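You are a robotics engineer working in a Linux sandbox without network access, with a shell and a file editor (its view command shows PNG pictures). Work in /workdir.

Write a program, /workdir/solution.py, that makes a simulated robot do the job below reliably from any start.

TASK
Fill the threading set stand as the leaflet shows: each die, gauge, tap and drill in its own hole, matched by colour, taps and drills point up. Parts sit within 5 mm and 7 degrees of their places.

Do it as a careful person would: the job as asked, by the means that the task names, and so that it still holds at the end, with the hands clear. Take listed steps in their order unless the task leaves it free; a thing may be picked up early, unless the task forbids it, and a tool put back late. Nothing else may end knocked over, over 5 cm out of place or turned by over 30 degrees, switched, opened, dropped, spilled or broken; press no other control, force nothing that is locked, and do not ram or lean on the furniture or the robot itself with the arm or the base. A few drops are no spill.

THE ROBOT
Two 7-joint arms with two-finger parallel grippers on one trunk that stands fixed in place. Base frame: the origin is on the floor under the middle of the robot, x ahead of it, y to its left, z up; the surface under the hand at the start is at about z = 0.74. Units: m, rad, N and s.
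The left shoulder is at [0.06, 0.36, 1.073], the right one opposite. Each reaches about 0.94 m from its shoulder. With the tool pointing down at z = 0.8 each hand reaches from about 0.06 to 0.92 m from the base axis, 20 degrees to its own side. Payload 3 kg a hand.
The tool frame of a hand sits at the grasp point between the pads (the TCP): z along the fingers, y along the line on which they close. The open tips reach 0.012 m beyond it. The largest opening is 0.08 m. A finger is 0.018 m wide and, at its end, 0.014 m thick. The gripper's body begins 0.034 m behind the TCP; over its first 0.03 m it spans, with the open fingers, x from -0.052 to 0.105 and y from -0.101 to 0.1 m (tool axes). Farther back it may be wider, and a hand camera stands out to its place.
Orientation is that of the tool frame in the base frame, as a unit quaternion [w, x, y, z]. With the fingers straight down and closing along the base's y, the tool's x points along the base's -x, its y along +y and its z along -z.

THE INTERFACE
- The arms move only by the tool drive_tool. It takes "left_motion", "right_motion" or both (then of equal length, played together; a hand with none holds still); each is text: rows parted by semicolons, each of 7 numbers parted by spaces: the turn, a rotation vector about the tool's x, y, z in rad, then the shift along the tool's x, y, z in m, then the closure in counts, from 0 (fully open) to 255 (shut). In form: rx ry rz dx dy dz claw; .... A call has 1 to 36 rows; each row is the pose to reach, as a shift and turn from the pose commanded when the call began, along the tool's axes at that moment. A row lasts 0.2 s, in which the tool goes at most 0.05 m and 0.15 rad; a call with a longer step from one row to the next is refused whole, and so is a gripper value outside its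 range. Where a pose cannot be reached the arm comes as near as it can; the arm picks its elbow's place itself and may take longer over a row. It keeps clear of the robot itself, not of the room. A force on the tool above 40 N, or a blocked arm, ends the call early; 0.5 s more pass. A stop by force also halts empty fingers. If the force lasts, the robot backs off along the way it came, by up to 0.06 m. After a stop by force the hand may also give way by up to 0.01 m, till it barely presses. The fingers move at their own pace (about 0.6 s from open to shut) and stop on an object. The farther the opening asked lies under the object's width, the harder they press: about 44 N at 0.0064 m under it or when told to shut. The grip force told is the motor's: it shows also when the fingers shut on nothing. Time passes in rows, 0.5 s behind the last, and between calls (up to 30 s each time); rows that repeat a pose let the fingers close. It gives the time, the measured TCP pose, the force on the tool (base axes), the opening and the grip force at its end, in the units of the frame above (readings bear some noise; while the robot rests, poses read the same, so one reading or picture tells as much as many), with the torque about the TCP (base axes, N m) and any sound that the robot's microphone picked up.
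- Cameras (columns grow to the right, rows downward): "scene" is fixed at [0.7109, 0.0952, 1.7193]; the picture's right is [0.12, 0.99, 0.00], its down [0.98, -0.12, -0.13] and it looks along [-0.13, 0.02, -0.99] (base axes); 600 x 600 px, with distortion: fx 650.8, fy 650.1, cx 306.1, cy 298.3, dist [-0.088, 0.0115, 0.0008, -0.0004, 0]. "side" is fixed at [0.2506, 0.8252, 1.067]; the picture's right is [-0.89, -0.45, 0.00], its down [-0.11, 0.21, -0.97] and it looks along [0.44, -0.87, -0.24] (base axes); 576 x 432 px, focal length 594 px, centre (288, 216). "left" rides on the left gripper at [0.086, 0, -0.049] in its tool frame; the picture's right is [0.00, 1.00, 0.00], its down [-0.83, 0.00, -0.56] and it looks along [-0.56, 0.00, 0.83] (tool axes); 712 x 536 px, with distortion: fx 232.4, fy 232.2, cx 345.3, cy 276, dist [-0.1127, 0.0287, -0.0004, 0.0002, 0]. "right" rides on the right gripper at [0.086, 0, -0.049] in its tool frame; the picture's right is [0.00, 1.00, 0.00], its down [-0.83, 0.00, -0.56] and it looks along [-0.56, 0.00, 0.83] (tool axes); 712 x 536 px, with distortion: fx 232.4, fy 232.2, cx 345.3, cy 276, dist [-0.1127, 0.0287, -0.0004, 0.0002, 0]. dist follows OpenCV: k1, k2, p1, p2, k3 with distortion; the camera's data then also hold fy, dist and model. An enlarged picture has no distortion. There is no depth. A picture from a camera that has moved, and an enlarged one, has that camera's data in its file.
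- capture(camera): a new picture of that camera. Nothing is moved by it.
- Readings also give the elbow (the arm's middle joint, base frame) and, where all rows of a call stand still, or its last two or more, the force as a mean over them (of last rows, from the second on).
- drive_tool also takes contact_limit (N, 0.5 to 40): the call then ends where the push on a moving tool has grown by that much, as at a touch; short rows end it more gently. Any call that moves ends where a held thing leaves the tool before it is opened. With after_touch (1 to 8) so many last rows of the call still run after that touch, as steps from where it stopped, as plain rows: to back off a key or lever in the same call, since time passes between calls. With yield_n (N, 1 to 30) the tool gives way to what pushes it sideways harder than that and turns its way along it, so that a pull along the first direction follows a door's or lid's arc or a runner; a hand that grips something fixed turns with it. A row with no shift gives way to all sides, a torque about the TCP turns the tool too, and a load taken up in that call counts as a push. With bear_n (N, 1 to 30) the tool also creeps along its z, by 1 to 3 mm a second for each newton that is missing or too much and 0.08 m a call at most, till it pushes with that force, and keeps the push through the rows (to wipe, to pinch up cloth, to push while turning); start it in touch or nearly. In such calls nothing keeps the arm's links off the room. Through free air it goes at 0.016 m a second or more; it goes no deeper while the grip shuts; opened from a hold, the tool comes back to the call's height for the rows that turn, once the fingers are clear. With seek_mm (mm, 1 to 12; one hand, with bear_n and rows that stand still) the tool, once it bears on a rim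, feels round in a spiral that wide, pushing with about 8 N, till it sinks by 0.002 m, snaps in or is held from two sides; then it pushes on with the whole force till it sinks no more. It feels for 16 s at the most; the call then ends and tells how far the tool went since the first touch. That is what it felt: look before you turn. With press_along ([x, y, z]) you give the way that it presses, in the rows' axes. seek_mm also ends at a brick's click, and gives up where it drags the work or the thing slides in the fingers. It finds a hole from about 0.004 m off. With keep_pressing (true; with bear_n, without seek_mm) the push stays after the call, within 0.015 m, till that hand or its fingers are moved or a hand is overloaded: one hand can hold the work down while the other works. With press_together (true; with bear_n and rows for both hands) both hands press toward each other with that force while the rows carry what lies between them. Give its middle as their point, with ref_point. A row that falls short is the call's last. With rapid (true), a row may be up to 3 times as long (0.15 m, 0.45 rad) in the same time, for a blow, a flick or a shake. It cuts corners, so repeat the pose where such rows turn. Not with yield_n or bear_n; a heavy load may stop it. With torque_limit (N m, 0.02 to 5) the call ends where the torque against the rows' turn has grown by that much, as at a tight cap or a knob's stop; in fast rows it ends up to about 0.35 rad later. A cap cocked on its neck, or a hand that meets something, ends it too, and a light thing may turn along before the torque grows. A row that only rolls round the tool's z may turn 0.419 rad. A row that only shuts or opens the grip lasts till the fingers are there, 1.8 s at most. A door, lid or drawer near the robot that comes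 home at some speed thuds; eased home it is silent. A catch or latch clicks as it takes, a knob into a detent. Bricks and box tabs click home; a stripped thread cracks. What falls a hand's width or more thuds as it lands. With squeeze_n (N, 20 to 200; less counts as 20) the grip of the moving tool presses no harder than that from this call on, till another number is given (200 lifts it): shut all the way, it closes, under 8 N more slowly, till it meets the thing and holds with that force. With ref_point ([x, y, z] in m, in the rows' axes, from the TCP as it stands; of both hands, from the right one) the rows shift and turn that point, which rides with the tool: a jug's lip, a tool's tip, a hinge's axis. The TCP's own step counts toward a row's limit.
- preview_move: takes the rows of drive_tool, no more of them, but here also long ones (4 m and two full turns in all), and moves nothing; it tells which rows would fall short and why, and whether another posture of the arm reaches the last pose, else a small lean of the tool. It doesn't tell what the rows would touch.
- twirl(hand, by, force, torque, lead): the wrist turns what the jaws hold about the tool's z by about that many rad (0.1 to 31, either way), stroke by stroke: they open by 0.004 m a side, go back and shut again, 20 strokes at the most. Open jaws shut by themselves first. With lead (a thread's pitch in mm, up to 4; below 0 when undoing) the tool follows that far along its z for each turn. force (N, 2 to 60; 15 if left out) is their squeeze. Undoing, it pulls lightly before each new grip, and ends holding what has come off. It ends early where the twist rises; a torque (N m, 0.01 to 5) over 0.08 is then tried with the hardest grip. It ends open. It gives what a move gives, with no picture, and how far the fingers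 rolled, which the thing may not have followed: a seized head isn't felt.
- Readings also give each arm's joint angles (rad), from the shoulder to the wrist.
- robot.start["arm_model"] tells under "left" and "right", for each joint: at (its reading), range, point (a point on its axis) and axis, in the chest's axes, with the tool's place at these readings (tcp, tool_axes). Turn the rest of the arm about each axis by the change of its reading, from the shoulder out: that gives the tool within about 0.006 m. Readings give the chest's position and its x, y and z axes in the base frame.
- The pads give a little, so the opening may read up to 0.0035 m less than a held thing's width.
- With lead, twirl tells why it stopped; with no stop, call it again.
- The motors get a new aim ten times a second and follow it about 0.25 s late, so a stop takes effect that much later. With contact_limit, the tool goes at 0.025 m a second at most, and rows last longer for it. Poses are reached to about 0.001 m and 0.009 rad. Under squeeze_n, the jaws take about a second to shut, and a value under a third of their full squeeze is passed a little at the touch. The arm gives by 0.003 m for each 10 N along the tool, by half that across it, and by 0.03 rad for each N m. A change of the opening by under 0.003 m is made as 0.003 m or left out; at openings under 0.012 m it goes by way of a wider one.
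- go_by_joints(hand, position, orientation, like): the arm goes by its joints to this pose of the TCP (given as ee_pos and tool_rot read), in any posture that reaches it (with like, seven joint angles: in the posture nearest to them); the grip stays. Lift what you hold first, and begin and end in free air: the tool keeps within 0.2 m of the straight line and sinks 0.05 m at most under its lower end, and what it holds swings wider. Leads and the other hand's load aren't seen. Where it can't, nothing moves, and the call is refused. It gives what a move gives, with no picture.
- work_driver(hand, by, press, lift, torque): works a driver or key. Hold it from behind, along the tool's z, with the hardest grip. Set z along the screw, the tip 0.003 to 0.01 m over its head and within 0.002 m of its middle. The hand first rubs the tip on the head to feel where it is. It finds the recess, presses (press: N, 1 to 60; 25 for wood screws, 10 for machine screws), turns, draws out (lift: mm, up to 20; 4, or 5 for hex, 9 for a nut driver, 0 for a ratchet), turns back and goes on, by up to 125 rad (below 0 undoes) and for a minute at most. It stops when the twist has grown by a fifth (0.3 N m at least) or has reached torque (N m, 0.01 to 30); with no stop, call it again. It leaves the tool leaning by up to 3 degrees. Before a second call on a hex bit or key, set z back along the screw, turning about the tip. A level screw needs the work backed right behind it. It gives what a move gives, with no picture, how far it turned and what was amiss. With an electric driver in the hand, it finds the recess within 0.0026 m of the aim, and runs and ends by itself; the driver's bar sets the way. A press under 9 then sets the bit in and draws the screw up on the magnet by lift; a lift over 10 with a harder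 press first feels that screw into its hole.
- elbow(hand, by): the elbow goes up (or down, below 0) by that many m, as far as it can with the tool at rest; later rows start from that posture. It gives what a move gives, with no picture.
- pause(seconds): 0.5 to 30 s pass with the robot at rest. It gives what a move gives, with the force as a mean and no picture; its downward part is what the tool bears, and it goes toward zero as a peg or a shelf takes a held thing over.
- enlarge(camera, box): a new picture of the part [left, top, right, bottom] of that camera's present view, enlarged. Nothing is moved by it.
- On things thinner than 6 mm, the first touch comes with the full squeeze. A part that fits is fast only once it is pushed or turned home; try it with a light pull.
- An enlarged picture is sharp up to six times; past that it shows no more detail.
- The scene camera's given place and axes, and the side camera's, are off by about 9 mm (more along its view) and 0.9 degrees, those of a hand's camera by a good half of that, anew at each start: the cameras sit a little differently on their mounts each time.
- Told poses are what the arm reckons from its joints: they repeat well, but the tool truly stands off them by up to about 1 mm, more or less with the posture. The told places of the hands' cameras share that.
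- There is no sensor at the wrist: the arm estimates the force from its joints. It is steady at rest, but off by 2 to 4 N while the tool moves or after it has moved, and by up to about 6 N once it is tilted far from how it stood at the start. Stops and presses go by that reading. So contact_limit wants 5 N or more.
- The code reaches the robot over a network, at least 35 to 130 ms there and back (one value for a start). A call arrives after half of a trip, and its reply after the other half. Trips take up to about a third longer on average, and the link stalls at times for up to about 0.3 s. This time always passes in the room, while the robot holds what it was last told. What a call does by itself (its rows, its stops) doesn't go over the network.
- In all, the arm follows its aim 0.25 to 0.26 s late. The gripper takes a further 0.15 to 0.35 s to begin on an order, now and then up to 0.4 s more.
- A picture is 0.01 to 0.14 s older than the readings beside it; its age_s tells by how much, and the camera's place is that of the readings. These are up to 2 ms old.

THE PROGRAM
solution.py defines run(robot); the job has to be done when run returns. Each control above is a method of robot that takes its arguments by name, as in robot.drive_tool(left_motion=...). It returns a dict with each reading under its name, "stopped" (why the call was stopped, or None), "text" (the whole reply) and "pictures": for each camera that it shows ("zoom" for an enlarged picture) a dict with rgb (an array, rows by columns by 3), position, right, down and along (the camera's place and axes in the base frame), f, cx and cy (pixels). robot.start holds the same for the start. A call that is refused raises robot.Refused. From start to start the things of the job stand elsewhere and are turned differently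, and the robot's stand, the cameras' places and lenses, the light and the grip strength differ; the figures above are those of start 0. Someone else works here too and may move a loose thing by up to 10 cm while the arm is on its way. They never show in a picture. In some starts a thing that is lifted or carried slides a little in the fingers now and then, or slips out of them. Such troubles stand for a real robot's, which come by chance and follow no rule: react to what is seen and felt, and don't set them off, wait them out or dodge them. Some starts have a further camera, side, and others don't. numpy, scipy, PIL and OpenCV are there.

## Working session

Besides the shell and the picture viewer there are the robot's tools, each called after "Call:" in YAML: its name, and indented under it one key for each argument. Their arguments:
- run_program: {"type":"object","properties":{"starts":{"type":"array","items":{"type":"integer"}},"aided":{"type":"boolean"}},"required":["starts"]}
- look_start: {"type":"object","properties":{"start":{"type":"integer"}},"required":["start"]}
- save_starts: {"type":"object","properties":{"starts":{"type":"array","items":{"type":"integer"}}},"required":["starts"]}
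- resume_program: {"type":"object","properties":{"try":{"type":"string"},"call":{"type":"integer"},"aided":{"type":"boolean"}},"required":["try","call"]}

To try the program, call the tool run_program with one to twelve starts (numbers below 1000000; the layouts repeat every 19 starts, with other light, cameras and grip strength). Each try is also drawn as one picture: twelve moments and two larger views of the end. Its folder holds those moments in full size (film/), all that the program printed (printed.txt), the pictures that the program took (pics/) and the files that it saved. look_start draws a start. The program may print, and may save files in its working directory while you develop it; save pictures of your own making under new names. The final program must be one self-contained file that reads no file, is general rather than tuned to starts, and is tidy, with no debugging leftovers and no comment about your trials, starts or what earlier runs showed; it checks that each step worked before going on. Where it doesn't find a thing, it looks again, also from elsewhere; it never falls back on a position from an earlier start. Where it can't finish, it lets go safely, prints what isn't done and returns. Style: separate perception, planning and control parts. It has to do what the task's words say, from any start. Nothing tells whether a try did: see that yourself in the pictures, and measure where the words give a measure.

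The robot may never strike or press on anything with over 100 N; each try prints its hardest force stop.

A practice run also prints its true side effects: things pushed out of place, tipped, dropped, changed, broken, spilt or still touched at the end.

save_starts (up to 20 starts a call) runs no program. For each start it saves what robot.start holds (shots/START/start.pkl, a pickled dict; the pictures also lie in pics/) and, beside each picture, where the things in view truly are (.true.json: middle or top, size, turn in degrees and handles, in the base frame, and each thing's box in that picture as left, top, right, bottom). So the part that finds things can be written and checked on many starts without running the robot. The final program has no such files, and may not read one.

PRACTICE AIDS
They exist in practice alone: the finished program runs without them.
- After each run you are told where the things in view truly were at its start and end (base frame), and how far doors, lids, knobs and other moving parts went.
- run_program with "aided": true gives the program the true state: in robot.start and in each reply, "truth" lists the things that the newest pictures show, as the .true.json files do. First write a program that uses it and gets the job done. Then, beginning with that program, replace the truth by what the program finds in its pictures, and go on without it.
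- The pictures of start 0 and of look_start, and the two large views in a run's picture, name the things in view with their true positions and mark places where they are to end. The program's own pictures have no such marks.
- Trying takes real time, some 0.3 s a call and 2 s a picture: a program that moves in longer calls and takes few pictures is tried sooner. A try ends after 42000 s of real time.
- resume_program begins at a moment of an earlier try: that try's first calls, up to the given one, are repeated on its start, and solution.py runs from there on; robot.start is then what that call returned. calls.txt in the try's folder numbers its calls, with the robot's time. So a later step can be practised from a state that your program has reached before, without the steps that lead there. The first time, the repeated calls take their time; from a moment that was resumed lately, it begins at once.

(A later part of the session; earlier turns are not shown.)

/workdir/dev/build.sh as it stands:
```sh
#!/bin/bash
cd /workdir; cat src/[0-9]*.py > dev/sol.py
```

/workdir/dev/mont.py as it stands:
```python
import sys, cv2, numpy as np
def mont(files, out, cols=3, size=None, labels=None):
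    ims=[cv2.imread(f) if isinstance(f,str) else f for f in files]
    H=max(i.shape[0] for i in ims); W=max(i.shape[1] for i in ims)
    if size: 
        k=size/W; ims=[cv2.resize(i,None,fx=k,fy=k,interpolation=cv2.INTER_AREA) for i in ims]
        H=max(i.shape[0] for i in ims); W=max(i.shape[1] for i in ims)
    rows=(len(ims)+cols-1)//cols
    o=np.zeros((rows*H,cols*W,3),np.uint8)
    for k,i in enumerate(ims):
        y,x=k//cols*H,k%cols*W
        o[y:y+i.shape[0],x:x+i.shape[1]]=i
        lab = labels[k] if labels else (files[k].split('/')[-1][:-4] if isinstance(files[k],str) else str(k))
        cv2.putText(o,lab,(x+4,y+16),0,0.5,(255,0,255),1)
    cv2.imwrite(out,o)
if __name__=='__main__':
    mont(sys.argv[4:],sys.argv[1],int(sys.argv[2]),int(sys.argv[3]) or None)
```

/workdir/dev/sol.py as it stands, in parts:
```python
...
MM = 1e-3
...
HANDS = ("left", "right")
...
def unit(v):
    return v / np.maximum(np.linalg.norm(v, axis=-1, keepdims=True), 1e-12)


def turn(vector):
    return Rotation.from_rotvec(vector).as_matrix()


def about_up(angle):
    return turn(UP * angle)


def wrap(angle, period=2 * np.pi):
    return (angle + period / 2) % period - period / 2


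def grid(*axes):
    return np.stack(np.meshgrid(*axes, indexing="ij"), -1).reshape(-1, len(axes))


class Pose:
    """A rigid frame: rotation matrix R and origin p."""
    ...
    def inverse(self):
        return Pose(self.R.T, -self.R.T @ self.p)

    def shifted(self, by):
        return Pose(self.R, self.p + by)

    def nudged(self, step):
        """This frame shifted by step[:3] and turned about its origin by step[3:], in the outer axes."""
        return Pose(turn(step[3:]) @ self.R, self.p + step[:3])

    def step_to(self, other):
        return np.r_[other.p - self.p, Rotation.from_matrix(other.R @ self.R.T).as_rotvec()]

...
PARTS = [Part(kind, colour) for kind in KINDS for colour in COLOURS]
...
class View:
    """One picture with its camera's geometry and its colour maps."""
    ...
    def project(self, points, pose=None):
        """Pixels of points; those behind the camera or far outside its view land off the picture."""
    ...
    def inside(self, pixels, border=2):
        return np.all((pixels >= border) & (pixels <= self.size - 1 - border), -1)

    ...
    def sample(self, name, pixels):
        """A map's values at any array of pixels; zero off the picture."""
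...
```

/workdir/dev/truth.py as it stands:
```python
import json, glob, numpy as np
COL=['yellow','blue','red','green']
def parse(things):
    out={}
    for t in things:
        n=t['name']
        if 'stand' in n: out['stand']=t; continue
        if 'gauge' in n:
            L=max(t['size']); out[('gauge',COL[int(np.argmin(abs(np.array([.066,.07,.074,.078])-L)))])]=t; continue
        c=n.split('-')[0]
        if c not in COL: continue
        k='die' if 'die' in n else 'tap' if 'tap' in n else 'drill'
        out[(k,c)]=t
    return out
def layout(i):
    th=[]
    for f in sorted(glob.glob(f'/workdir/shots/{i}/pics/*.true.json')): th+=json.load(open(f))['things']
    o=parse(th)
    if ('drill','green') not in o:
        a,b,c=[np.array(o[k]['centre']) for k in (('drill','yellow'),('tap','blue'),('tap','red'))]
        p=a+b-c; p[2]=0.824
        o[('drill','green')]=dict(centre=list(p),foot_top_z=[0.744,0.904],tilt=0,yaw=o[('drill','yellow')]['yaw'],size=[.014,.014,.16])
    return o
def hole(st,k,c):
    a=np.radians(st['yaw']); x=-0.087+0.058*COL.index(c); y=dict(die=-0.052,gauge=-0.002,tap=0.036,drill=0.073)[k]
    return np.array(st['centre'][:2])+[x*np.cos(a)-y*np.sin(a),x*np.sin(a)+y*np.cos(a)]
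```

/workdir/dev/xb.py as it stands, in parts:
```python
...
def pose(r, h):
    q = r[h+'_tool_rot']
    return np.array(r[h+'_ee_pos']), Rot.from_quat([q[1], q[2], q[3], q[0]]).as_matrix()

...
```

```bash
cd /workdir; cat > src/5_control.py <<'EOF'


# ======================================================================================================
# Control
# ======================================================================================================

class Arm:
    """One arm with its gripper and camera. It keeps track of the commanded pose, from which rows count."""

    def __init__(self, robot, hand):
        self.robot, self.hand = robot, hand
        self.reading = robot.start
        self.aim = self.measured
        self.claw = claw_for(self.opening)
        self.mount = self.aim.inverse() @ View(robot.start["pictures"][hand]).told
        self.mount_error = Pose()

    @property
    def measured(self):
        w, x, y, z = self.reading[self.hand + "_tool_rot"]
        return Pose(Rotation.from_quat([x, y, z, w]).as_matrix(), self.reading[self.hand + "_ee_pos"])

    @property
    def opening(self):
        return self.reading[self.hand + "_opening"]

    @property
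    def force(self):
        return np.array(self.reading[self.hand + "_wrist_force"], float)

    def _rows(self, poses):
        back = self.aim.inverse()
        steps = [back @ pose for pose in poses]
        numbers = [np.r_[Rotation.from_matrix(step.R).as_rotvec(), step.p] for step in steps]
        return {self.hand + "_motion": ";".join(" ".join(f"{v:.6f}" for v in row) + f" {self.claw}" for row in numbers)}

    def _drive(self, poses, **options):
        """Run rows through the poses; true if the tool got to the last one."""
        for first in range(0, len(poses), 18):
            chunk = poses[first:first + 18]
            begin = self.aim
            self.reading = self.robot.drive_tool(**self._rows(chunk), **options)
            self.aim = chunk[-1]
            if self.reading["stopped"] and "contact_limit" in options:
                line = unit(self.aim.p - begin.p)
                self.aim = begin.shifted(line * ((self.measured.p - begin.p) @ line))
            miss = self.aim.step_to(self.measured)
            astray = np.linalg.norm(miss[:3]) > 3 * MM or np.linalg.norm(miss[3:]) > 0.025
            if astray:
                self.aim = self.measured
            if self.reading["stopped"] or astray:
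                return False
        return True

    def go(self, *waypoints, stride=40 * MM):
        """Move through the waypoints, ending with short rows so that the last pose is met closely."""
        poses, begin = [], self.aim
        for end in waypoints:
            poses += way_between(self.hand, begin, end, stride)
            begin = end
        before = poses[-2] if len(poses) > 1 else self.aim
        last = before.step_to(begin)
        size = max(np.linalg.norm(last[:3]) / (4 * MM), np.linalg.norm(last[3:]) / 0.025)
        if size > 1.5:
            poses.insert(-1, begin.nudged(-last / size))
        return self._drive(poses + [begin])

    def feel(self, by, limit=6.0):
        """Shift gently until something is touched; gives how far the tool went."""
        begin = self.aim
        self._drive(way_between(self.hand, begin, begin.shifted(by), 4 * MM), contact_limit=limit)
        return np.linalg.norm(self.aim.p - begin.p)

    def set_opening(self, width, **options):
        self.claw = claw_for(width)
        self._drive([self.aim], **options)

    def can_follow(self, *waypoints):
        poses, begin = [], self.aim
        for end in waypoints:
            poses += way_between(self.hand, begin, end, 0.3, 0.9)
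            begin = end
        return "fall short" not in self.robot.preview_move(**self._rows(poses))["text"]


def claw_for(width):
    return int(np.clip(round(255 * (1 - width / 0.08)), 0, 255))


class Camera:
    """Takes pictures with one of the robot's cameras."""

    def __init__(self, robot, name):
        self.robot, self.name = robot, name
        self.error = Pose()

    def whole(self):
        return View(self.robot.capture(camera=self.name)["pictures"][self.name], self.error)

    def close(self, whole, points):
        """An enlarged picture of the points, or the whole picture where they do not show or fill most of it."""
        pixels = whole.project(points)
        pixels = pixels[whole.inside(pixels, border=-60)]
        if not len(pixels):
            return whole
        low, high = pixels.min(0), pixels.max(0)
        half = whole.size / 2 * max(np.max((high - low) / whole.size), 1 / 6)
        if half[0] > 0.45 * whole.size[0]:
            return whole
        middle = np.clip((low + high) / 2, half, whole.size - half)
        box = [int(round(v)) for v in np.r_[middle - half, middle + half]]
        return View(self.robot.enlarge(camera=self.name, box=box)["pictures"]["zoom"], self.error)
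EOF
cat > src/4_plan.py <<'EOF'


# ======================================================================================================
# Planning
# ======================================================================================================

SIDE = dict(left=1, right=-1)
SHOULDER = {hand: np.array([0.06, 0.36 * side, 1.073]) for hand, side in SIDE.items()}
POINTING_DOWN = np.diag([-1.0, 1.0, -1.0])


def tool_pose(position, yaw=0.0, tilt=0.0):
    """The fingers point down and close level. At yaw zero the camera is on the robot's side; tilt raises it."""
    return Pose(about_up(yaw) @ POINTING_DOWN @ turn([0, tilt, 0]), position)


def bearing(hand, position):
    reach = position - SHOULDER[hand]
    return np.arctan2(reach[..., 1], reach[..., 0])


def wrist_roll(hand, tool):
    """The tool's yaw as the wrist has to make it, counted from the middle of the wrist's range."""
    yaw = np.arctan2(-tool.R[0, 1], tool.R[1, 1])
    return wrap(yaw - bearing(hand, tool.p) + SIDE[hand] * np.pi / 4)


def way_between(hand, begin, end, stride, swing=0.13):
    """Poses along the straight line, turning the way round that the wrist's range allows."""
    spin = wrist_roll(hand, end) - wrist_roll(hand, begin) + bearing(hand, end.p) - bearing(hand, begin.p)
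    rest = Rotation.from_matrix(begin.R.T @ about_up(-spin) @ end.R).as_rotvec()
    count = max(np.linalg.norm(end.p - begin.p) / stride, np.hypot(spin, np.linalg.norm(rest)) / swing)
    fractions = np.linspace(0, 1, max(int(np.ceil(count)), 1) + 1)[1:]
    return [Pose(about_up(spin * t) @ begin.R @ turn(rest * t), begin.p + t * (end.p - begin.p)) for t in fractions]
EOF
dev/build.sh
cat > dev/hook.py <<'EOF'
"""Records every call of a run (development only)."""
import pickle, time, numpy as np
class Rec:
    def __init__(s, robot):
        s._r = robot; s.start = robot.start; s.Refused = robot.Refused; s.log = open('log.pkl', 'wb'); s.n = 0; s.truth = robot.start.get('truth')
        s.txt = open('replies.txt', 'w')
        pickle.dump(('start', {}, {k: v for k, v in robot.start.items()}), s.log)
    def __getattr__(s, name):
        f = getattr(s._r, name)
        def call(**kw):
            r = f(**kw); s.n += 1
            if r.get('truth'): s.truth = r['truth']
            pickle.dump((name, kw, r), s.log); s.log.flush()
            s.txt.write(f"{s.n} {name} { {k: (v if len(str(v)) < 40 else str(v).count(';') + 1) for k, v in kw.items()} } {r.get('text', '')[:700]!r}\n"); s.txt.flush()
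            return r
        return call
def load(path):
    out = []
    with open(path + '/log.pkl', 'rb') as f:
        while True:
            try: out.append(pickle.load(f))
            except EOFError: return out
EOF
cat > solution.py <<'EOF'
import sys; sys.path.insert(0, '/workdir/dev')
from sol import *
import truth, hook, pickle
np.set_printoptions(precision=2, suppress=True, linewidth=160)
def run(robot):
    robot = hook.Rec(robot)
    T = truth.layout(1)
    arms = {h: Arm(robot, h) for h in HANDS}; cams = {h: Camera(robot, h) for h in HANDS}
    park = {h: tool_pose([0.35, SIDE[h]*0.55, 1.08]) for h in HANDS}
    for h in HANDS: arms[h].go(park[h])
    out = []
    for h, o in (HANDS, HANDS[::-1]):
        s = SIDE[h]; a = arms[h]
        arms[o].go(tool_pose([0.42, -s*0.12, 1.05], s*np.pi/2, -0.97))
        for part in PARTS:
            t = T[part.kind, part.colour]; c = np.array(t['centre'])
            if (c[1] > 0) != (s > 0): continue
            top = c[2]+part.length/2
            z = 0.7795 if part.kind == 'die' else top-0.012
            yaw = np.radians(t['yaw']+90)
            if part.kind == 'gauge': yaw += np.radians(30)*s
            P = tool_pose([c[0], c[1], z], yaw); H = tool_pose([c[0], c[1], 1.07], yaw)
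            a.claw = claw_for(2*part.head_radius+0.012)
            a.go(H, P); a.set_opening(0); w = a.opening
            a.go(H, tool_pose([0.42, s*0.16, 1.07+min(z-top+part.length, 0.1)*0.5], 0))
            mid = a.aim.p-[0, 0, z-c[2]]
            full = cams[o].whole()
            v = cams[o].close(full, mid+grid([-.02, .02], [0], [-part.length*0.6, part.length*0.6]))
            v2 = cams[o].close(full, mid+[[0, 0, -part.length/2+0.015]])
            own = cams[h].whole(); v3 = cams[h].close(own, mid+[[0, 0, -part.length/2+0.01]])
            out.append((part.name, h, a.aim, z-top+part.length, v, v2, own, v3))
            a.go(H, P.shifted([0, 0, 0.035])); d = a.feel([0, 0, -0.04]); a.set_opening(2*part.head_radius+0.012); a.go(H)
            print(part.name, w, round(d*1000, 2), a.aim.step_to(a.measured)*1000)
        a.go(park[h]); arms[o].go(park[o])
    pickle.dump(out, open('parts.pkl', 'wb'))
EOF
```

```text
(no output)
```

Call:
run_program:
  starts: [1]

```text
start 1: the program ran to its end; ended at 327 s after 202 calls; force stops 2, the hardest at 52 N; side effects: none; picture: runs/009_start1/film.png
truly, at the start (base frame, m): threading set stand middle [0.631, 0.014, 0.758], turned 167.0 degrees; yellow-banded round die middle [0.551, -0.219, 0.77], turned -84.0 degrees; thread plug gauge middle [0.649, 0.203, 0.779], turned -98.0 degrees; yellow-banded thread tap middle [0.727, -0.225, 0.78], turned -84.0 degrees; yellow-banded drill bit middle [0.764, 0.188, 0.798], turned -98.0 degrees; blue-banded round die middle [0.595, 0.237, 0.771], turned -98.0 degrees; thread plug gauge middle [0.669, -0.232, 0.781], turned -84.0 degrees; blue-banded thread tap middle [0.713, 0.247, 0.784], turned -98.0 degrees; blue-banded drill bit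 middle [0.778, -0.167, 0.802], turned -84.0 degrees; red-banded round die middle [0.537, 0.245, 0.773], turned -98.0 degrees; thread plug gauge middle [0.663, -0.18, 0.783], turned -84.0 degrees; red-banded thread tap middle [0.706, 0.196, 0.788], turned -98.0 degrees; red-banded drill bit middle [0.784, -0.219, 0.81], turned -84.0 degrees; green-banded round die middle [0.608, -0.212, 0.775], turned -84.0 degrees; thread plug gauge middle [0.656, 0.255, 0.785], turned -98.0 degrees; green-banded thread tap middle [0.721, -0.174, 0.795], turned -84.0 degrees
truly, at the end (base frame, m): threading set stand middle [0.631, 0.014, 0.758], turned 167.0 degrees; yellow-banded round die middle [0.551, -0.22, 0.77], turned -84.0 degrees; thread plug gauge middle [0.649, 0.203, 0.779], turned -98.0 degrees; yellow-banded thread tap middle [0.726, -0.226, 0.78], turned -82.0 degrees; yellow-banded drill bit middle [0.764, 0.188, 0.798], turned -98.0 degrees; blue-banded round die middle [0.596, 0.237, 0.771], turned -100.0 degrees; thread plug gauge middle [0.668, -0.233, 0.781], turned -84.0 degrees; blue-banded thread tap middle [0.713, 0.247, 0.784], turned -98.0 degrees; blue-banded drill bit middle [0.779, -0.167, 0.802], turned -84.0 degrees; red-banded round die middle [0.537, 0.247, 0.773], turned -98.0 degrees; thread plug gauge middle [0.662, -0.181, 0.783], turned -84.0 degrees; red-banded thread tap middle [0.706, 0.196, 0.788], turned -97.0 degrees; red-banded drill bit middle [0.783, -0.218, 0.81], turned -84.0 degrees; green-banded round die middle [0.608, -0.213, 0.775], turned -84.0 degrees; thread plug gauge middle [0.656, 0.256, 0.785], turned -97.0 degrees; green-banded thread tap middle [0.721, -0.173, 0.795], turned -84.0 degrees
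blue die 0.0293 24.6 [-0.2  -0.2  -0.1   0.    0.    1.57]
red die 0.0376 35.3 [-0.3  -0.6   0.2   6.12  1.58  3.56]
yellow gauge 0.0121 35.0 [-0.1   0.3   0.1   1.14 -5.89  0.23]
green gauge 0.02 35.6 [-0.1  -0.2   0.   -0.38  1.96 -1.73]
blue tap 0.0 0.3 [-0.2  -0.3  -1.   -4.27 -3.71 -0.42]
red tap 0.0117 35.5 [ 0.6   0.4   0.3   1.58 -6.12  5.56]
yellow drill 0.0 4.4 [-0.9   1.1  -0.2  -3.85  2.27  5.56]
green drill 0.0134 35.4 [-0.6   0.7  -0.5  -2.14 -1.86 -2.56]
yellow die 0.0242 35.0 [-0.4   0.    0.1   1.89  2.1  -2.71]
green die 0.0449 35.1 [-0.3   0.    0.   -4.1   1.79 -2.71]
blue gauge 0.0141 34.9 [-0.3  -0.6   0.   -3.5   2.79 -2.19]
red gauge 0.0161 35.5 [-0.4   0.    0.    0.83  3.91 -2.19]
yellow tap 0.0073 7.0 [ 0.1   0.4   0.6   6.09 -1.68 -2.71]
green tap 0.0154 34.9 [-0.2  -0.1  -0.9   2.    0.1   1.29]
blue drill 0.0081 35.1 [ 0.3  -0.8  -0.2   0.31 -5.99 -2.71]
red drill 0.0099 35.3 [-0.2   0.3  -0.4   3.89  2.21 -2.71]
```

```bash
cd /workdir; cat > dev/showlog.py <<'EOF'
import sys; sys.path.insert(0,'/workdir/dev')
import hook, numpy as np
L=hook.load(sys.argv[1]); a,b=int(sys.argv[2]),int(sys.argv[3])
for i,(n,kw,r) in enumerate(L):
    if not a<=i<=b or n!='drive_tool': continue
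    h='left' if 'left_motion' in kw else 'right'
    m=kw[h+'_motion'].split(';')
    print(i,h[0],len(m),' '.join('%.3f'%float(v) for v in m[-1].split()[3:6]),m[-1].split()[-1],{k:v for k,v in kw.items() if 'motion' not in k} or '',r['time_s'],r[h+'_ee_pos'],r[h+'_wrist_force'],r[h+'_opening'],r['stopped'] or '', r['text'][:0])
EOF
python3 dev/showlog.py runs/009_start1 1 16;  python3 dev/showlog.py runs/009_start1 52 88; python3 dev/showlog.py runs/009_start1 152 166; sed -n '15p;56p' runs/009_start1/replies.txt
```

```text
1 l 14 0.254 0.372 -0.036 0  3.4 [0.349, 0.5498, 1.0794] [0.1, -0.1, 0.1] 0.0801  
2 r 9 0.113 -0.237 -0.038 0  5.8 [0.35, -0.5503, 1.0806] [-0.4, 0.4, 0.1] 0.0801  
3 r 17 -0.070 0.430 0.030 0  9.8 [0.4198, -0.1198, 1.0502] [-0.7, -1.8, 0.6] 0.0801  
4 l 18 -0.245 -0.313 0.296 121  14.0 [0.5955, 0.2366, 0.7839] [-1.4, -0.2, -0.2] 0.042  
5 l 2 0.000 0.000 0.004 121  15.1 [0.5954, 0.2366, 0.7794] [1.4, 0.1, 1.3] 0.042  
6 l 1 0.000 0.000 0.000 255  16.8 [0.5954, 0.2366, 0.7795] [1.4, 0.1, 1.4] 0.0293  
7 l 15 0.163 -0.101 -0.297 255  18.2 [0.5948, 0.2372, 0.9275] [-0.2, -0.1, -0.1] 0.0 stopped in row 5 (left hand): the held thing left the tool; the commanded pose is now the measured one 
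13 l 13 -0.001 0.000 0.113 255  22.0 [0.5946, 0.2374, 0.8149] [1.7, -0.6, 1.1] 0.0  
14 l 11 0.000 0.000 0.040 255 {'contact_limit': 6.0} 24.4 [0.5954, 0.2369, 0.7899] [-1.4, 0.3, 3.6] 0.0 stopped in row 9 (left hand): the force on the tool changed by as much as was asked; the commanded pose now lies on the row's line, as far along as the tool got 
15 l 1 0.000 0.000 0.000 121  26.0 [0.5954, 0.2369, 0.7899] [0.0, 0.7, 0.9] 0.0425  
16 l 10 0.000 0.000 -0.280 121  28.6 [0.5948, 0.2368, 1.0699] [0.7, 0.4, -1.0] 0.0425  
52 l 9 0.000 0.000 -0.259 153  84.5 [0.6559, 0.2548, 1.07] [-0.7, -0.4, -1.9] 0.0319  
53 l 14 -0.050 -0.029 0.258 185  87.9 [0.724, 0.2446, 0.8541] [-0.6, 0.1, 6.0] 0.022 stopped in row 13 (left hand): the force on the tool passed its limit at 49 N (the readings are from after the stop); the commanded pose is now the measured one 
54 l 1 0.000 0.000 0.000 255  89.1 [0.7229, 0.2457, 0.8546] [0.5, -1.3, -0.5] 0.0  
55 l 16 0.271 -0.127 -0.269 255  92.9 [0.4221, 0.1597, 1.1078] [1.7, 0.1, -0.5] 0.0  
61 l 16 -0.294 0.087 0.257 255  97.3 [0.7151, 0.2476, 0.8544] [-0.3, 0.2, 12.5] 0.0  
62 l 11 0.001 0.000 0.040 255 {'contact_limit': 6.0} 98.4 [0.7165, 0.2473, 0.8547] [-0.4, 0.3, 2.2] 0.0 stopped in row 2 (left hand): the force on the tool changed by as much as was asked; the commanded pose now lies on the row's line, as far along as the tool got 
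63 l 1 0.000 0.000 0.000 185  99.6 [0.7169, 0.247, 0.8549] [-0.5, 0.2, 3.1] 0.022  
64 l 8 -0.005 -0.002 -0.215 185  101.8 [0.7128, 0.2467, 1.069] [0.5, -0.6, -0.9] 0.022  
65 l 11 -0.000 -0.051 0.249 178  104.6 [0.7079, 0.1959, 0.82] [-0.2, -0.2, 0.6] 0.0251  
66 l 1 0.000 0.000 0.000 255  105.6 [0.7079, 0.1958, 0.8201] [0.3, -0.8, 1.2] 0.0117  
67 l 17 0.278 -0.075 -0.288 255  109.6 [0.4196, 0.1594, 1.1066] [0.6, 0.3, -0.7] 0.0117  
73 l 16 -0.286 0.036 0.253 255  114.0 [0.7074, 0.1953, 0.8545] [0.7, -0.3, 0.3] 0.0117  
74 l 11 0.000 0.000 0.040 255 {'contact_limit': 6.0} 117.0 [0.7081, 0.1956, 0.82] [0.4, 0.0, 0.5] 0.0117 stopped in row 11 (left hand): the force on the tool changed by as much as was asked; the commanded pose now lies on the row's line, as far along as the tool got 
75 l 1 0.000 0.000 0.000 178  118.2 [0.7081, 0.1957, 0.82] [0.2, 0.1, -0.1] 0.0246  
76 l 9 0.000 0.000 -0.250 178  120.6 [0.7066, 0.1964, 1.0703] [0.1, -0.5, -0.5] 0.0246  
77 l 10 -0.059 0.000 0.230 195  123.0 [0.766, 0.1879, 0.8706] [0.5, -1.0, 2.2] 0.0187 stopped in row 9 (left hand): the force on the tool passed its limit at 52 N (the readings are from after the stop); the commanded pose is now the measured one 
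78 l 1 0.000 0.000 0.000 255  124.4 [0.7658, 0.1883, 0.8706] [0.4, -1.5, 0.9] 0.0  
79 l 16 0.339 -0.074 -0.249 255  128.2 [0.419, 0.1612, 1.1188] [1.2, -0.3, 0.3] 0.0  
85 l 16 -0.344 0.028 0.243 255  132.6 [0.7634, 0.1883, 0.8755] [0.9, -0.1, -0.7] 0.0  
86 l 11 0.000 0.000 0.040 255 {'contact_limit': 6.0} 133.9 [0.7635, 0.1886, 0.8711] [-0.1, -0.4, 0.3] 0.0 stopped in row 4 (left hand): the force on the tool changed by as much as was asked; the commanded pose now lies on the row's line, as far along as the tool got 
87 l 1 0.000 0.000 0.000 195  135.1 [0.7635, 0.1886, 0.8712] [0.3, -0.1, -0.2] 0.0189  
88 l 7 0.000 0.000 -0.199 195  137.1 [0.7631, 0.1891, 1.0698] [-0.6, -0.9, -0.9] 0.0189  
152 r 9 0.000 0.000 -0.263 166  244.6 [0.6626, -0.18, 1.07] [0.5, -0.2, -1.2] 0.0279  
153 r 14 -0.077 -0.015 0.266 191  248.0 [0.7278, -0.2254, 0.8105] [-1.0, -0.8, 14.3] 0.02  
154 r 1 0.000 0.000 0.000 255  249.2 [0.728, -0.2254, 0.8104] [-1.0, -0.9, 14.5] 0.0073  
155 r 17 0.299 0.102 -0.288 255  253.2 [0.4188, -0.1548, 1.0924] [0.8, -1.5, 0.4] 0.0073  
161 r 16 -0.309 -0.065 0.254 255  257.6 [0.7276, -0.2249, 0.8393] [-0.9, 0.9, 2.2] 0.0073  
162 r 11 0.000 0.000 0.040 255 {'contact_limit': 6.0} 259.1 [0.728, -0.2247, 0.832] [0.9, -1.3, 2.0] 0.0073 stopped in row 4 (right hand): the force on the tool changed by as much as was asked; the commanded pose now lies on the row's line, as far along as the tool got 
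163 r 1 0.000 0.000 0.000 191  260.4 [0.728, -0.2246, 0.832] [1.0, -1.4, 2.3] 0.0202  
164 r 8 0.000 0.000 -0.238 191  262.6 [0.7271, -0.2246, 1.0706] [-0.2, -1.0, -0.5] 0.0202  
165 r 10 0.001 0.051 0.236 166  265.2 [0.7217, -0.1738, 0.8343] [-0.7, -0.3, 2.0] 0.0282  
166 r 1 0.000 0.000 0.000 255  266.4 [0.7217, -0.1738, 0.8341] [-0.8, -0.5, 2.1] 0.0154  
15 drive_tool {'left_motion': 1} 'time_s: 26.0\nleft_ee_pos: [0.5954, 0.2369, 0.7899]\nleft_tool_rot: [0.0, 0.071, 0.997, 0.002]\nleft_wrist_force: [0.0, 0.7, 0.9]\nleft_mean force: [-0.07, 0.68, 1.11]\nleft_wrist_torque: [-0.05, -0.05, 0.11]\nleft_opening: 0.0425\nleft_gripper_force: 0.1\nleft_joint angles: [0.197, 0.503, 0.026, 2.204, -0.04, 0.435, 0.115]\nleft_elbow: [0.28, 0.3141, 1.3101]\nright_ee_pos: [0.4198, -0.1202, 1.0502]\nright_tool_rot: [0.328, -0.625, 0.627, 0.33]\nright_wrist_force: [-1.0, -1.3, 1.5]\nright_mean force: [-0.98, -1.33, 1.55]\nright_wrist_torque: [-0.19, 0.22, -0.08]\nright_opening: 0.0801\nright_gripper_force: 0.1\nright_joint angles: [1.442, -0.84, -1.089, 2.782, 0.394, 0.426, -1.531]\nright_elbow: [0.1063, -0.5'
56 capture {'camera': 'right'} 'taken'
```

```bash
cd /workdir/dev; cat > t4.py <<'EOF'
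import pickle, sys
from sol import *
from mont import mont
D=pickle.load(open('/workdir/runs/009_start1/parts.pkl','rb'))
mont([d[4].rgb[:,200:512,::-1] for d in D],'/workdir/v/p1.png',8,240,[d[0] for d in D])
mont([d[7].rgb[:,:,::-1] for d in D],'/workdir/v/p2.png',4,480,[d[0] for d in D])
EOF
python3 t4.py
```

```text
(no output)
```

View /workdir/v/p1.png

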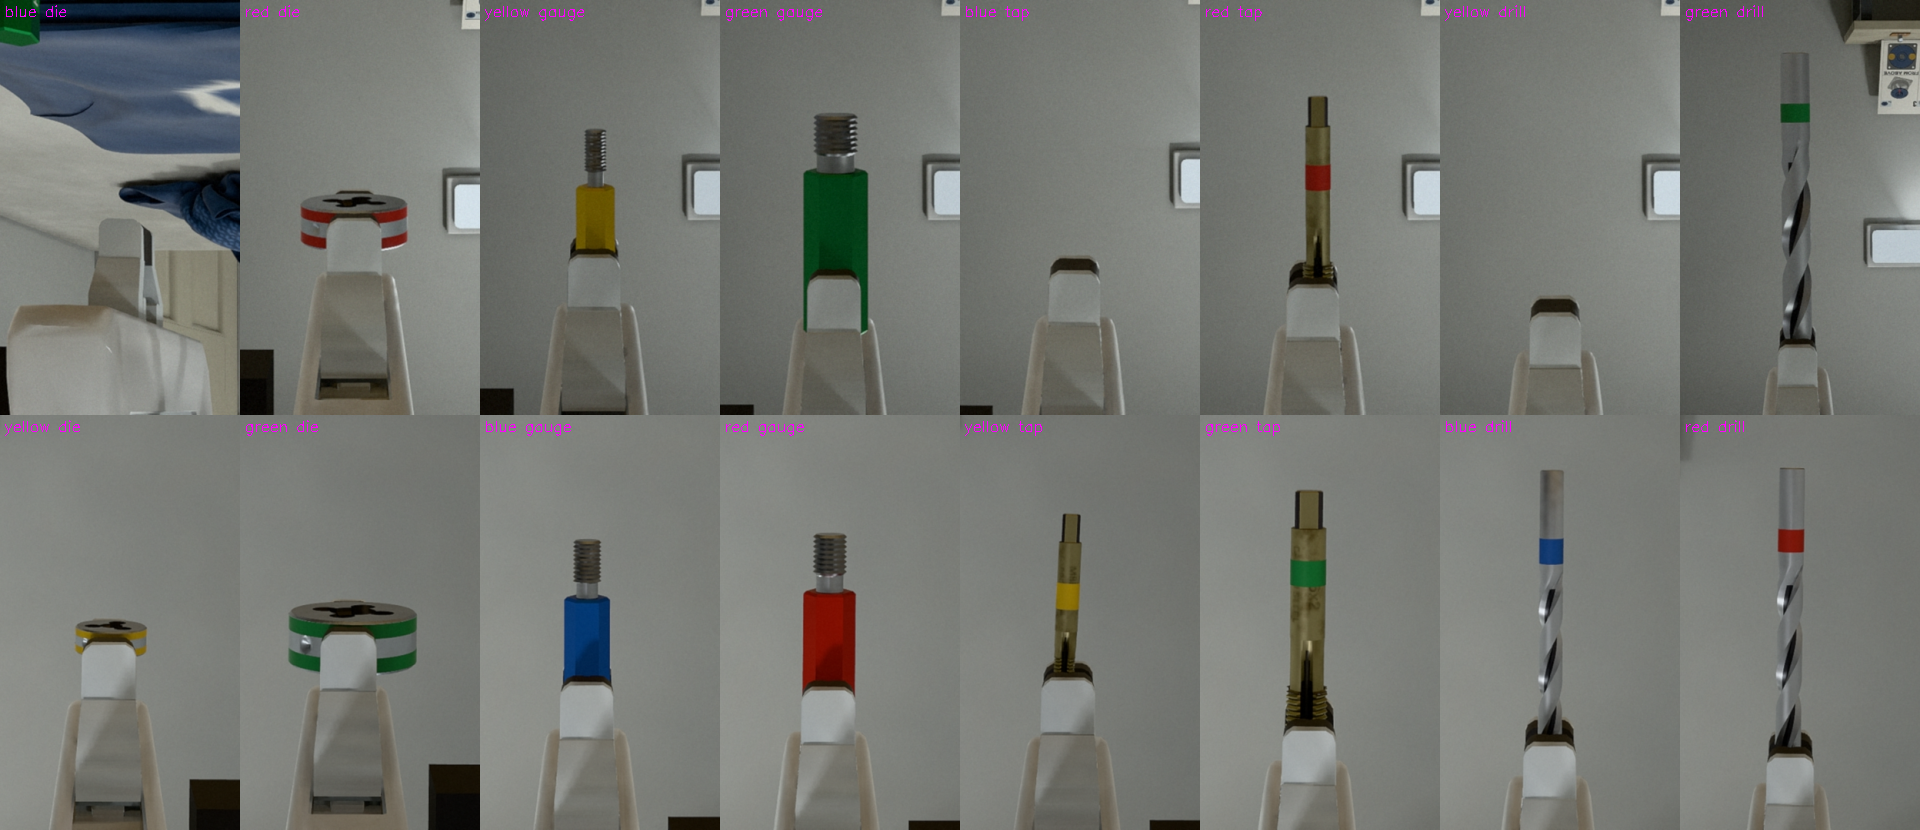

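View /workdir/v/p2.png

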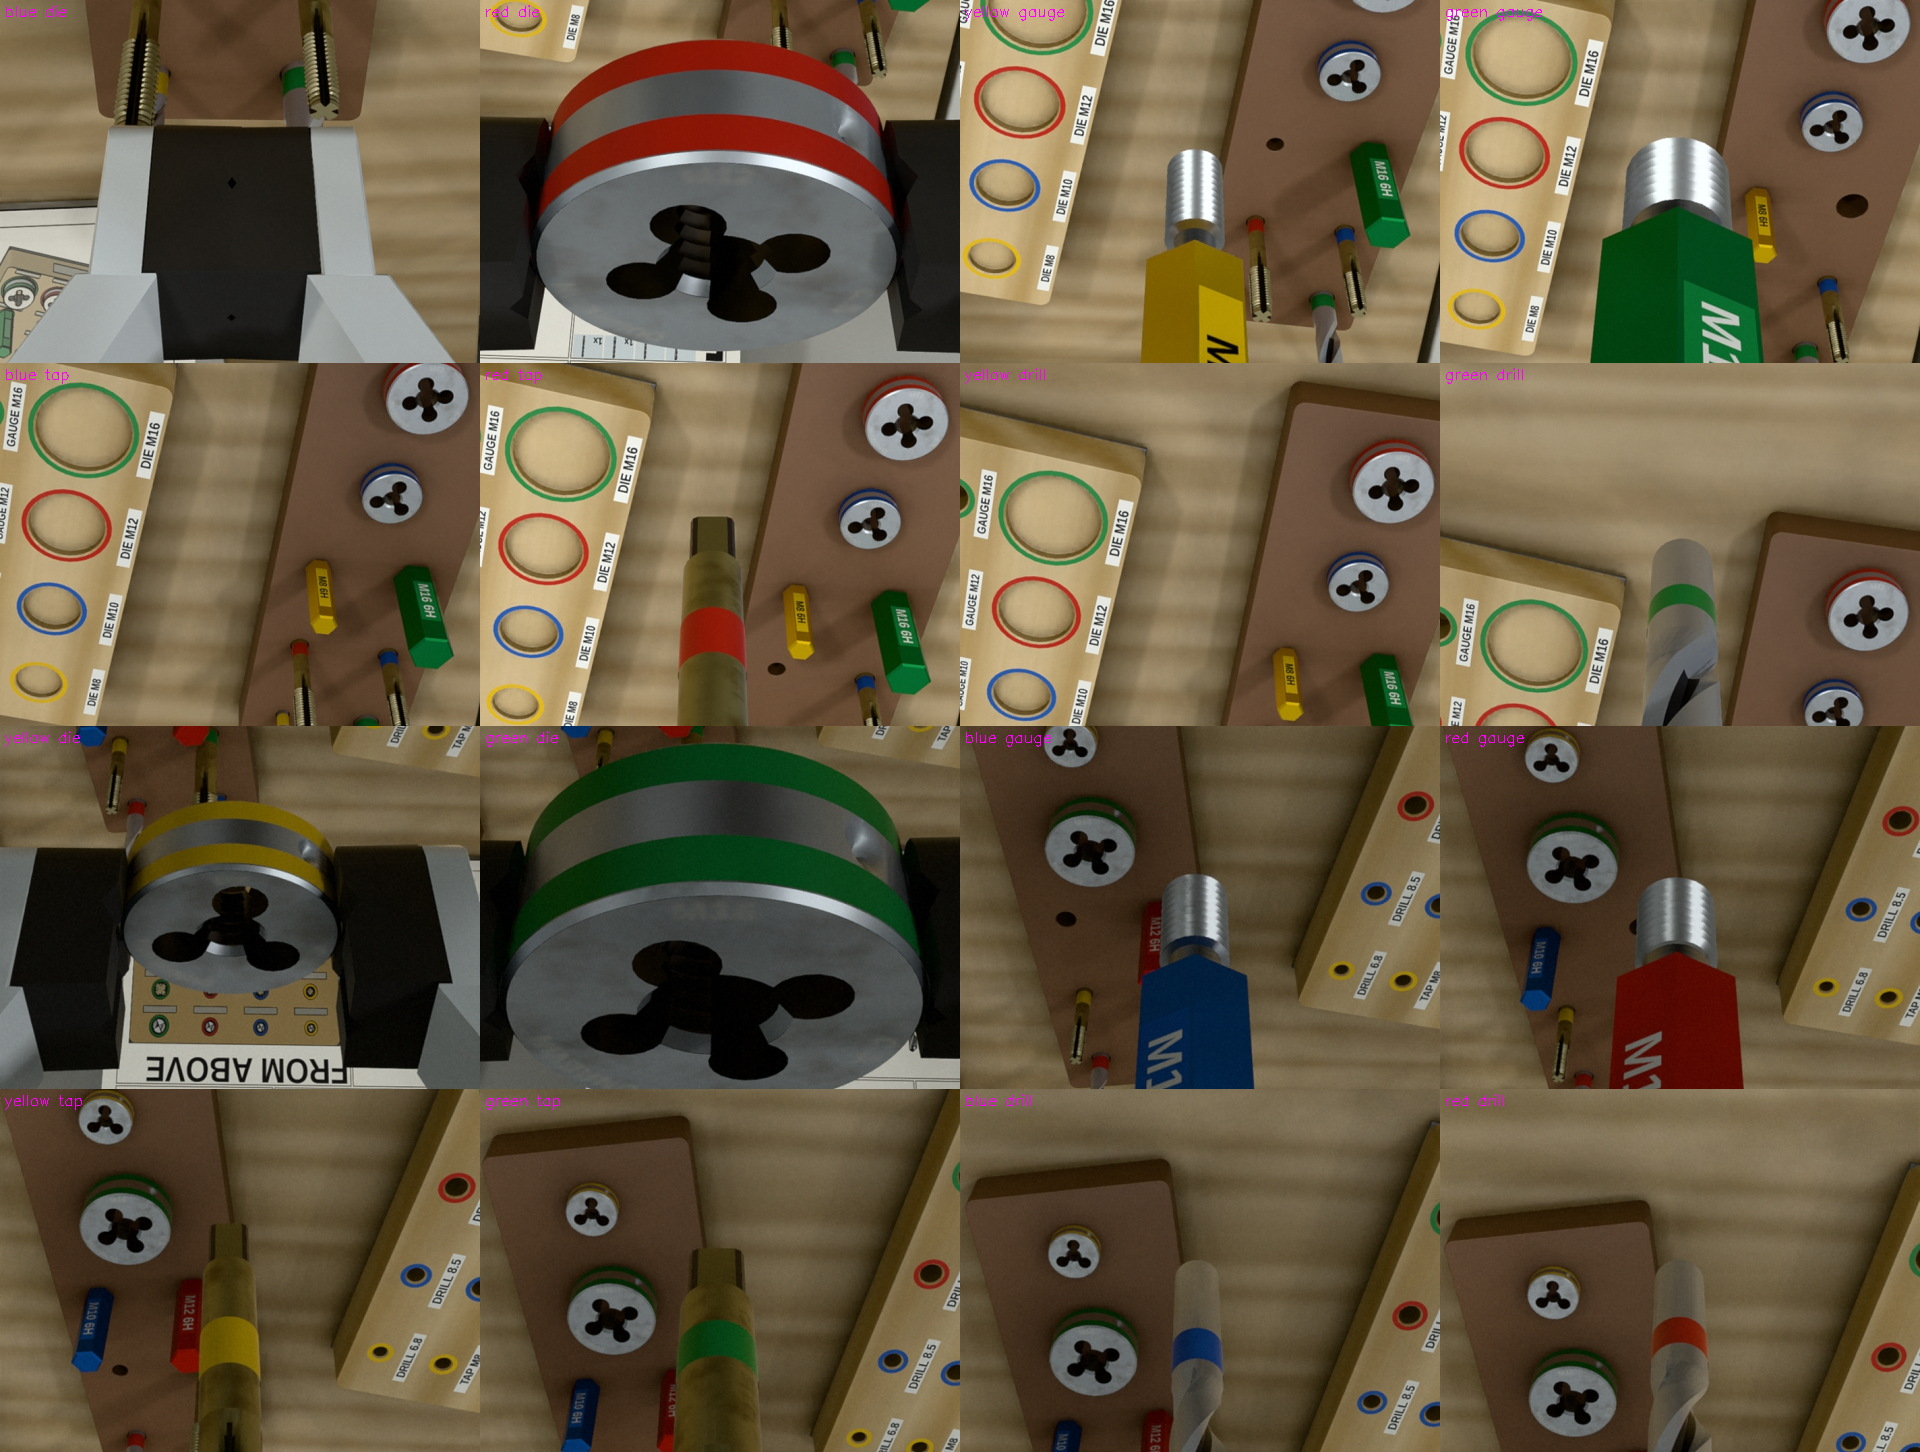

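```bash
cd /workdir/dev; cat > t4.py <<'EOF'
import pickle, sys
from sol import *
from mont import mont
np.set_printoptions(precision=2, suppress=True, linewidth=160)
D=pickle.load(open('/workdir/runs/009_start1/parts.pkl','rb'))
P={p.name:p for p in PARTS}
ims=[]
for name,h,aim,up,v,v2,own,v3 in D:
    if name in('blue die','blue tap','yellow drill'): continue
    p=P[name]; foot=aim.p-[0,0,up]
    zs=np.arange(-12,50,0.05); xs=np.arange(-30,30,0.05)
    G=grid(zs,xs); pts=foot+np.c_[G[:,1],0*G[:,0],G[:,0]]*MM
    px=v2.project(pts).reshape(len(zs),len(xs),2).astype(np.float32)
    im=cv2.remap(v2.rgb,px,None,cv2.INTER_CUBIC); cs=v2.sample(p.colour,px)
    m=cs>0.5*np.percentile(cs[cs>0.9],70)
    cols=np.where(m.sum(0)>40)[0]; cx=(cols[0]+cols[-1])//2; w=(cols[-1]-cols[0])*0.05
    # edges along the silhouette line and along the middle
    def edges(c):
        pr=m[:,c-2:c+3].mean(1)>0.5; return zs[np.where(np.diff(pr.astype(int)))[0]]
    print(name,'w',round(w,2),'side',edges(cols[0]+8),edges(cols[-1]-8),'mid',edges(cx),'cam',(v2.pose.p-foot)*1000)
    c=im[:,max(cx-240,0):cx+240][::-1,:,::-1].copy()
    for z in range(-10,50,2):
        y=len(zs)-1-int((z+12)/0.05); cv2.line(c,(0,y),(40 if z%10 else 90,y),(255,0,255),2)
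    ims.append(c)
mont(ims[1:4]+ims[4:5]+ims[7:],'/workdir/v/p1.png',10,190,['']*20)
EOF
python3 t4.py
```

```text
red die w 36.25 side [ 8.15 11.   17.1  19.7 ] [ 8.35 11.1  17.25 19.85] mid [] cam [  -0.5  -370.3   -54.95]
yellow gauge w 13.1 side [26.2  48.55] [26.45 47.4 ] mid [26.25 48.05] cam [  -0.5 -370.2  -34.7]
green gauge w 22.5 side [26.6] [26.5] mid [26.9] cam [  -0.4 -370.4  -28.7]
red tap w 8.3 side [29.4  37.85] [29.4 37.8] mid [29.6  38.25] cam [  -0.5 -370.2  -23.2]
green drill w 13.5 side [31.15 39.75] [31.25 39.7 ] mid [31.1  39.85] cam [  -0.5 -370.3   36.3]
yellow die w 23.45 side [ 7.5   9.   13.25 14.75] [ 7.8   9.45 13.45 14.95] mid [ 8.75 10.25] cam [ -1.9 369.3 -55.3]
green die w 43.75 side [ 7.75 11.9  19.5  23.45] [ 7.95 12.25 19.45 23.5 ] mid [] cam [ -1.8  369.3  -55.55]
blue gauge w 15.85 side [26.7] [26.65] mid [26.8] cam [ -1.8 369.3 -33.3]
red gauge w 17.8 side [26.7] [26.65] mid [26.9] cam [ -1.8 369.3 -31.3]
yellow tap w 7.35 side [22.65 31.2 ] [22.65 31.05] mid [22.8 31.5] cam [ -0.6 364.2 -24.7]
green tap w 12.1 side [28.9 37.7] [29.  37.8] mid [29.35 38.4 ] cam [ -1.9 369.1 -17.3]
blue drill w 8.25 side [28.8 37.5] [28.9  37.55] mid [28.95 37.9 ] cam [ -1.9 369.1  -7.3]
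red drill w 9.65 side [29.4  37.75] [29.5  37.85] mid [29.55 38.  ] cam [ -1.8 369.3   8.7]
```

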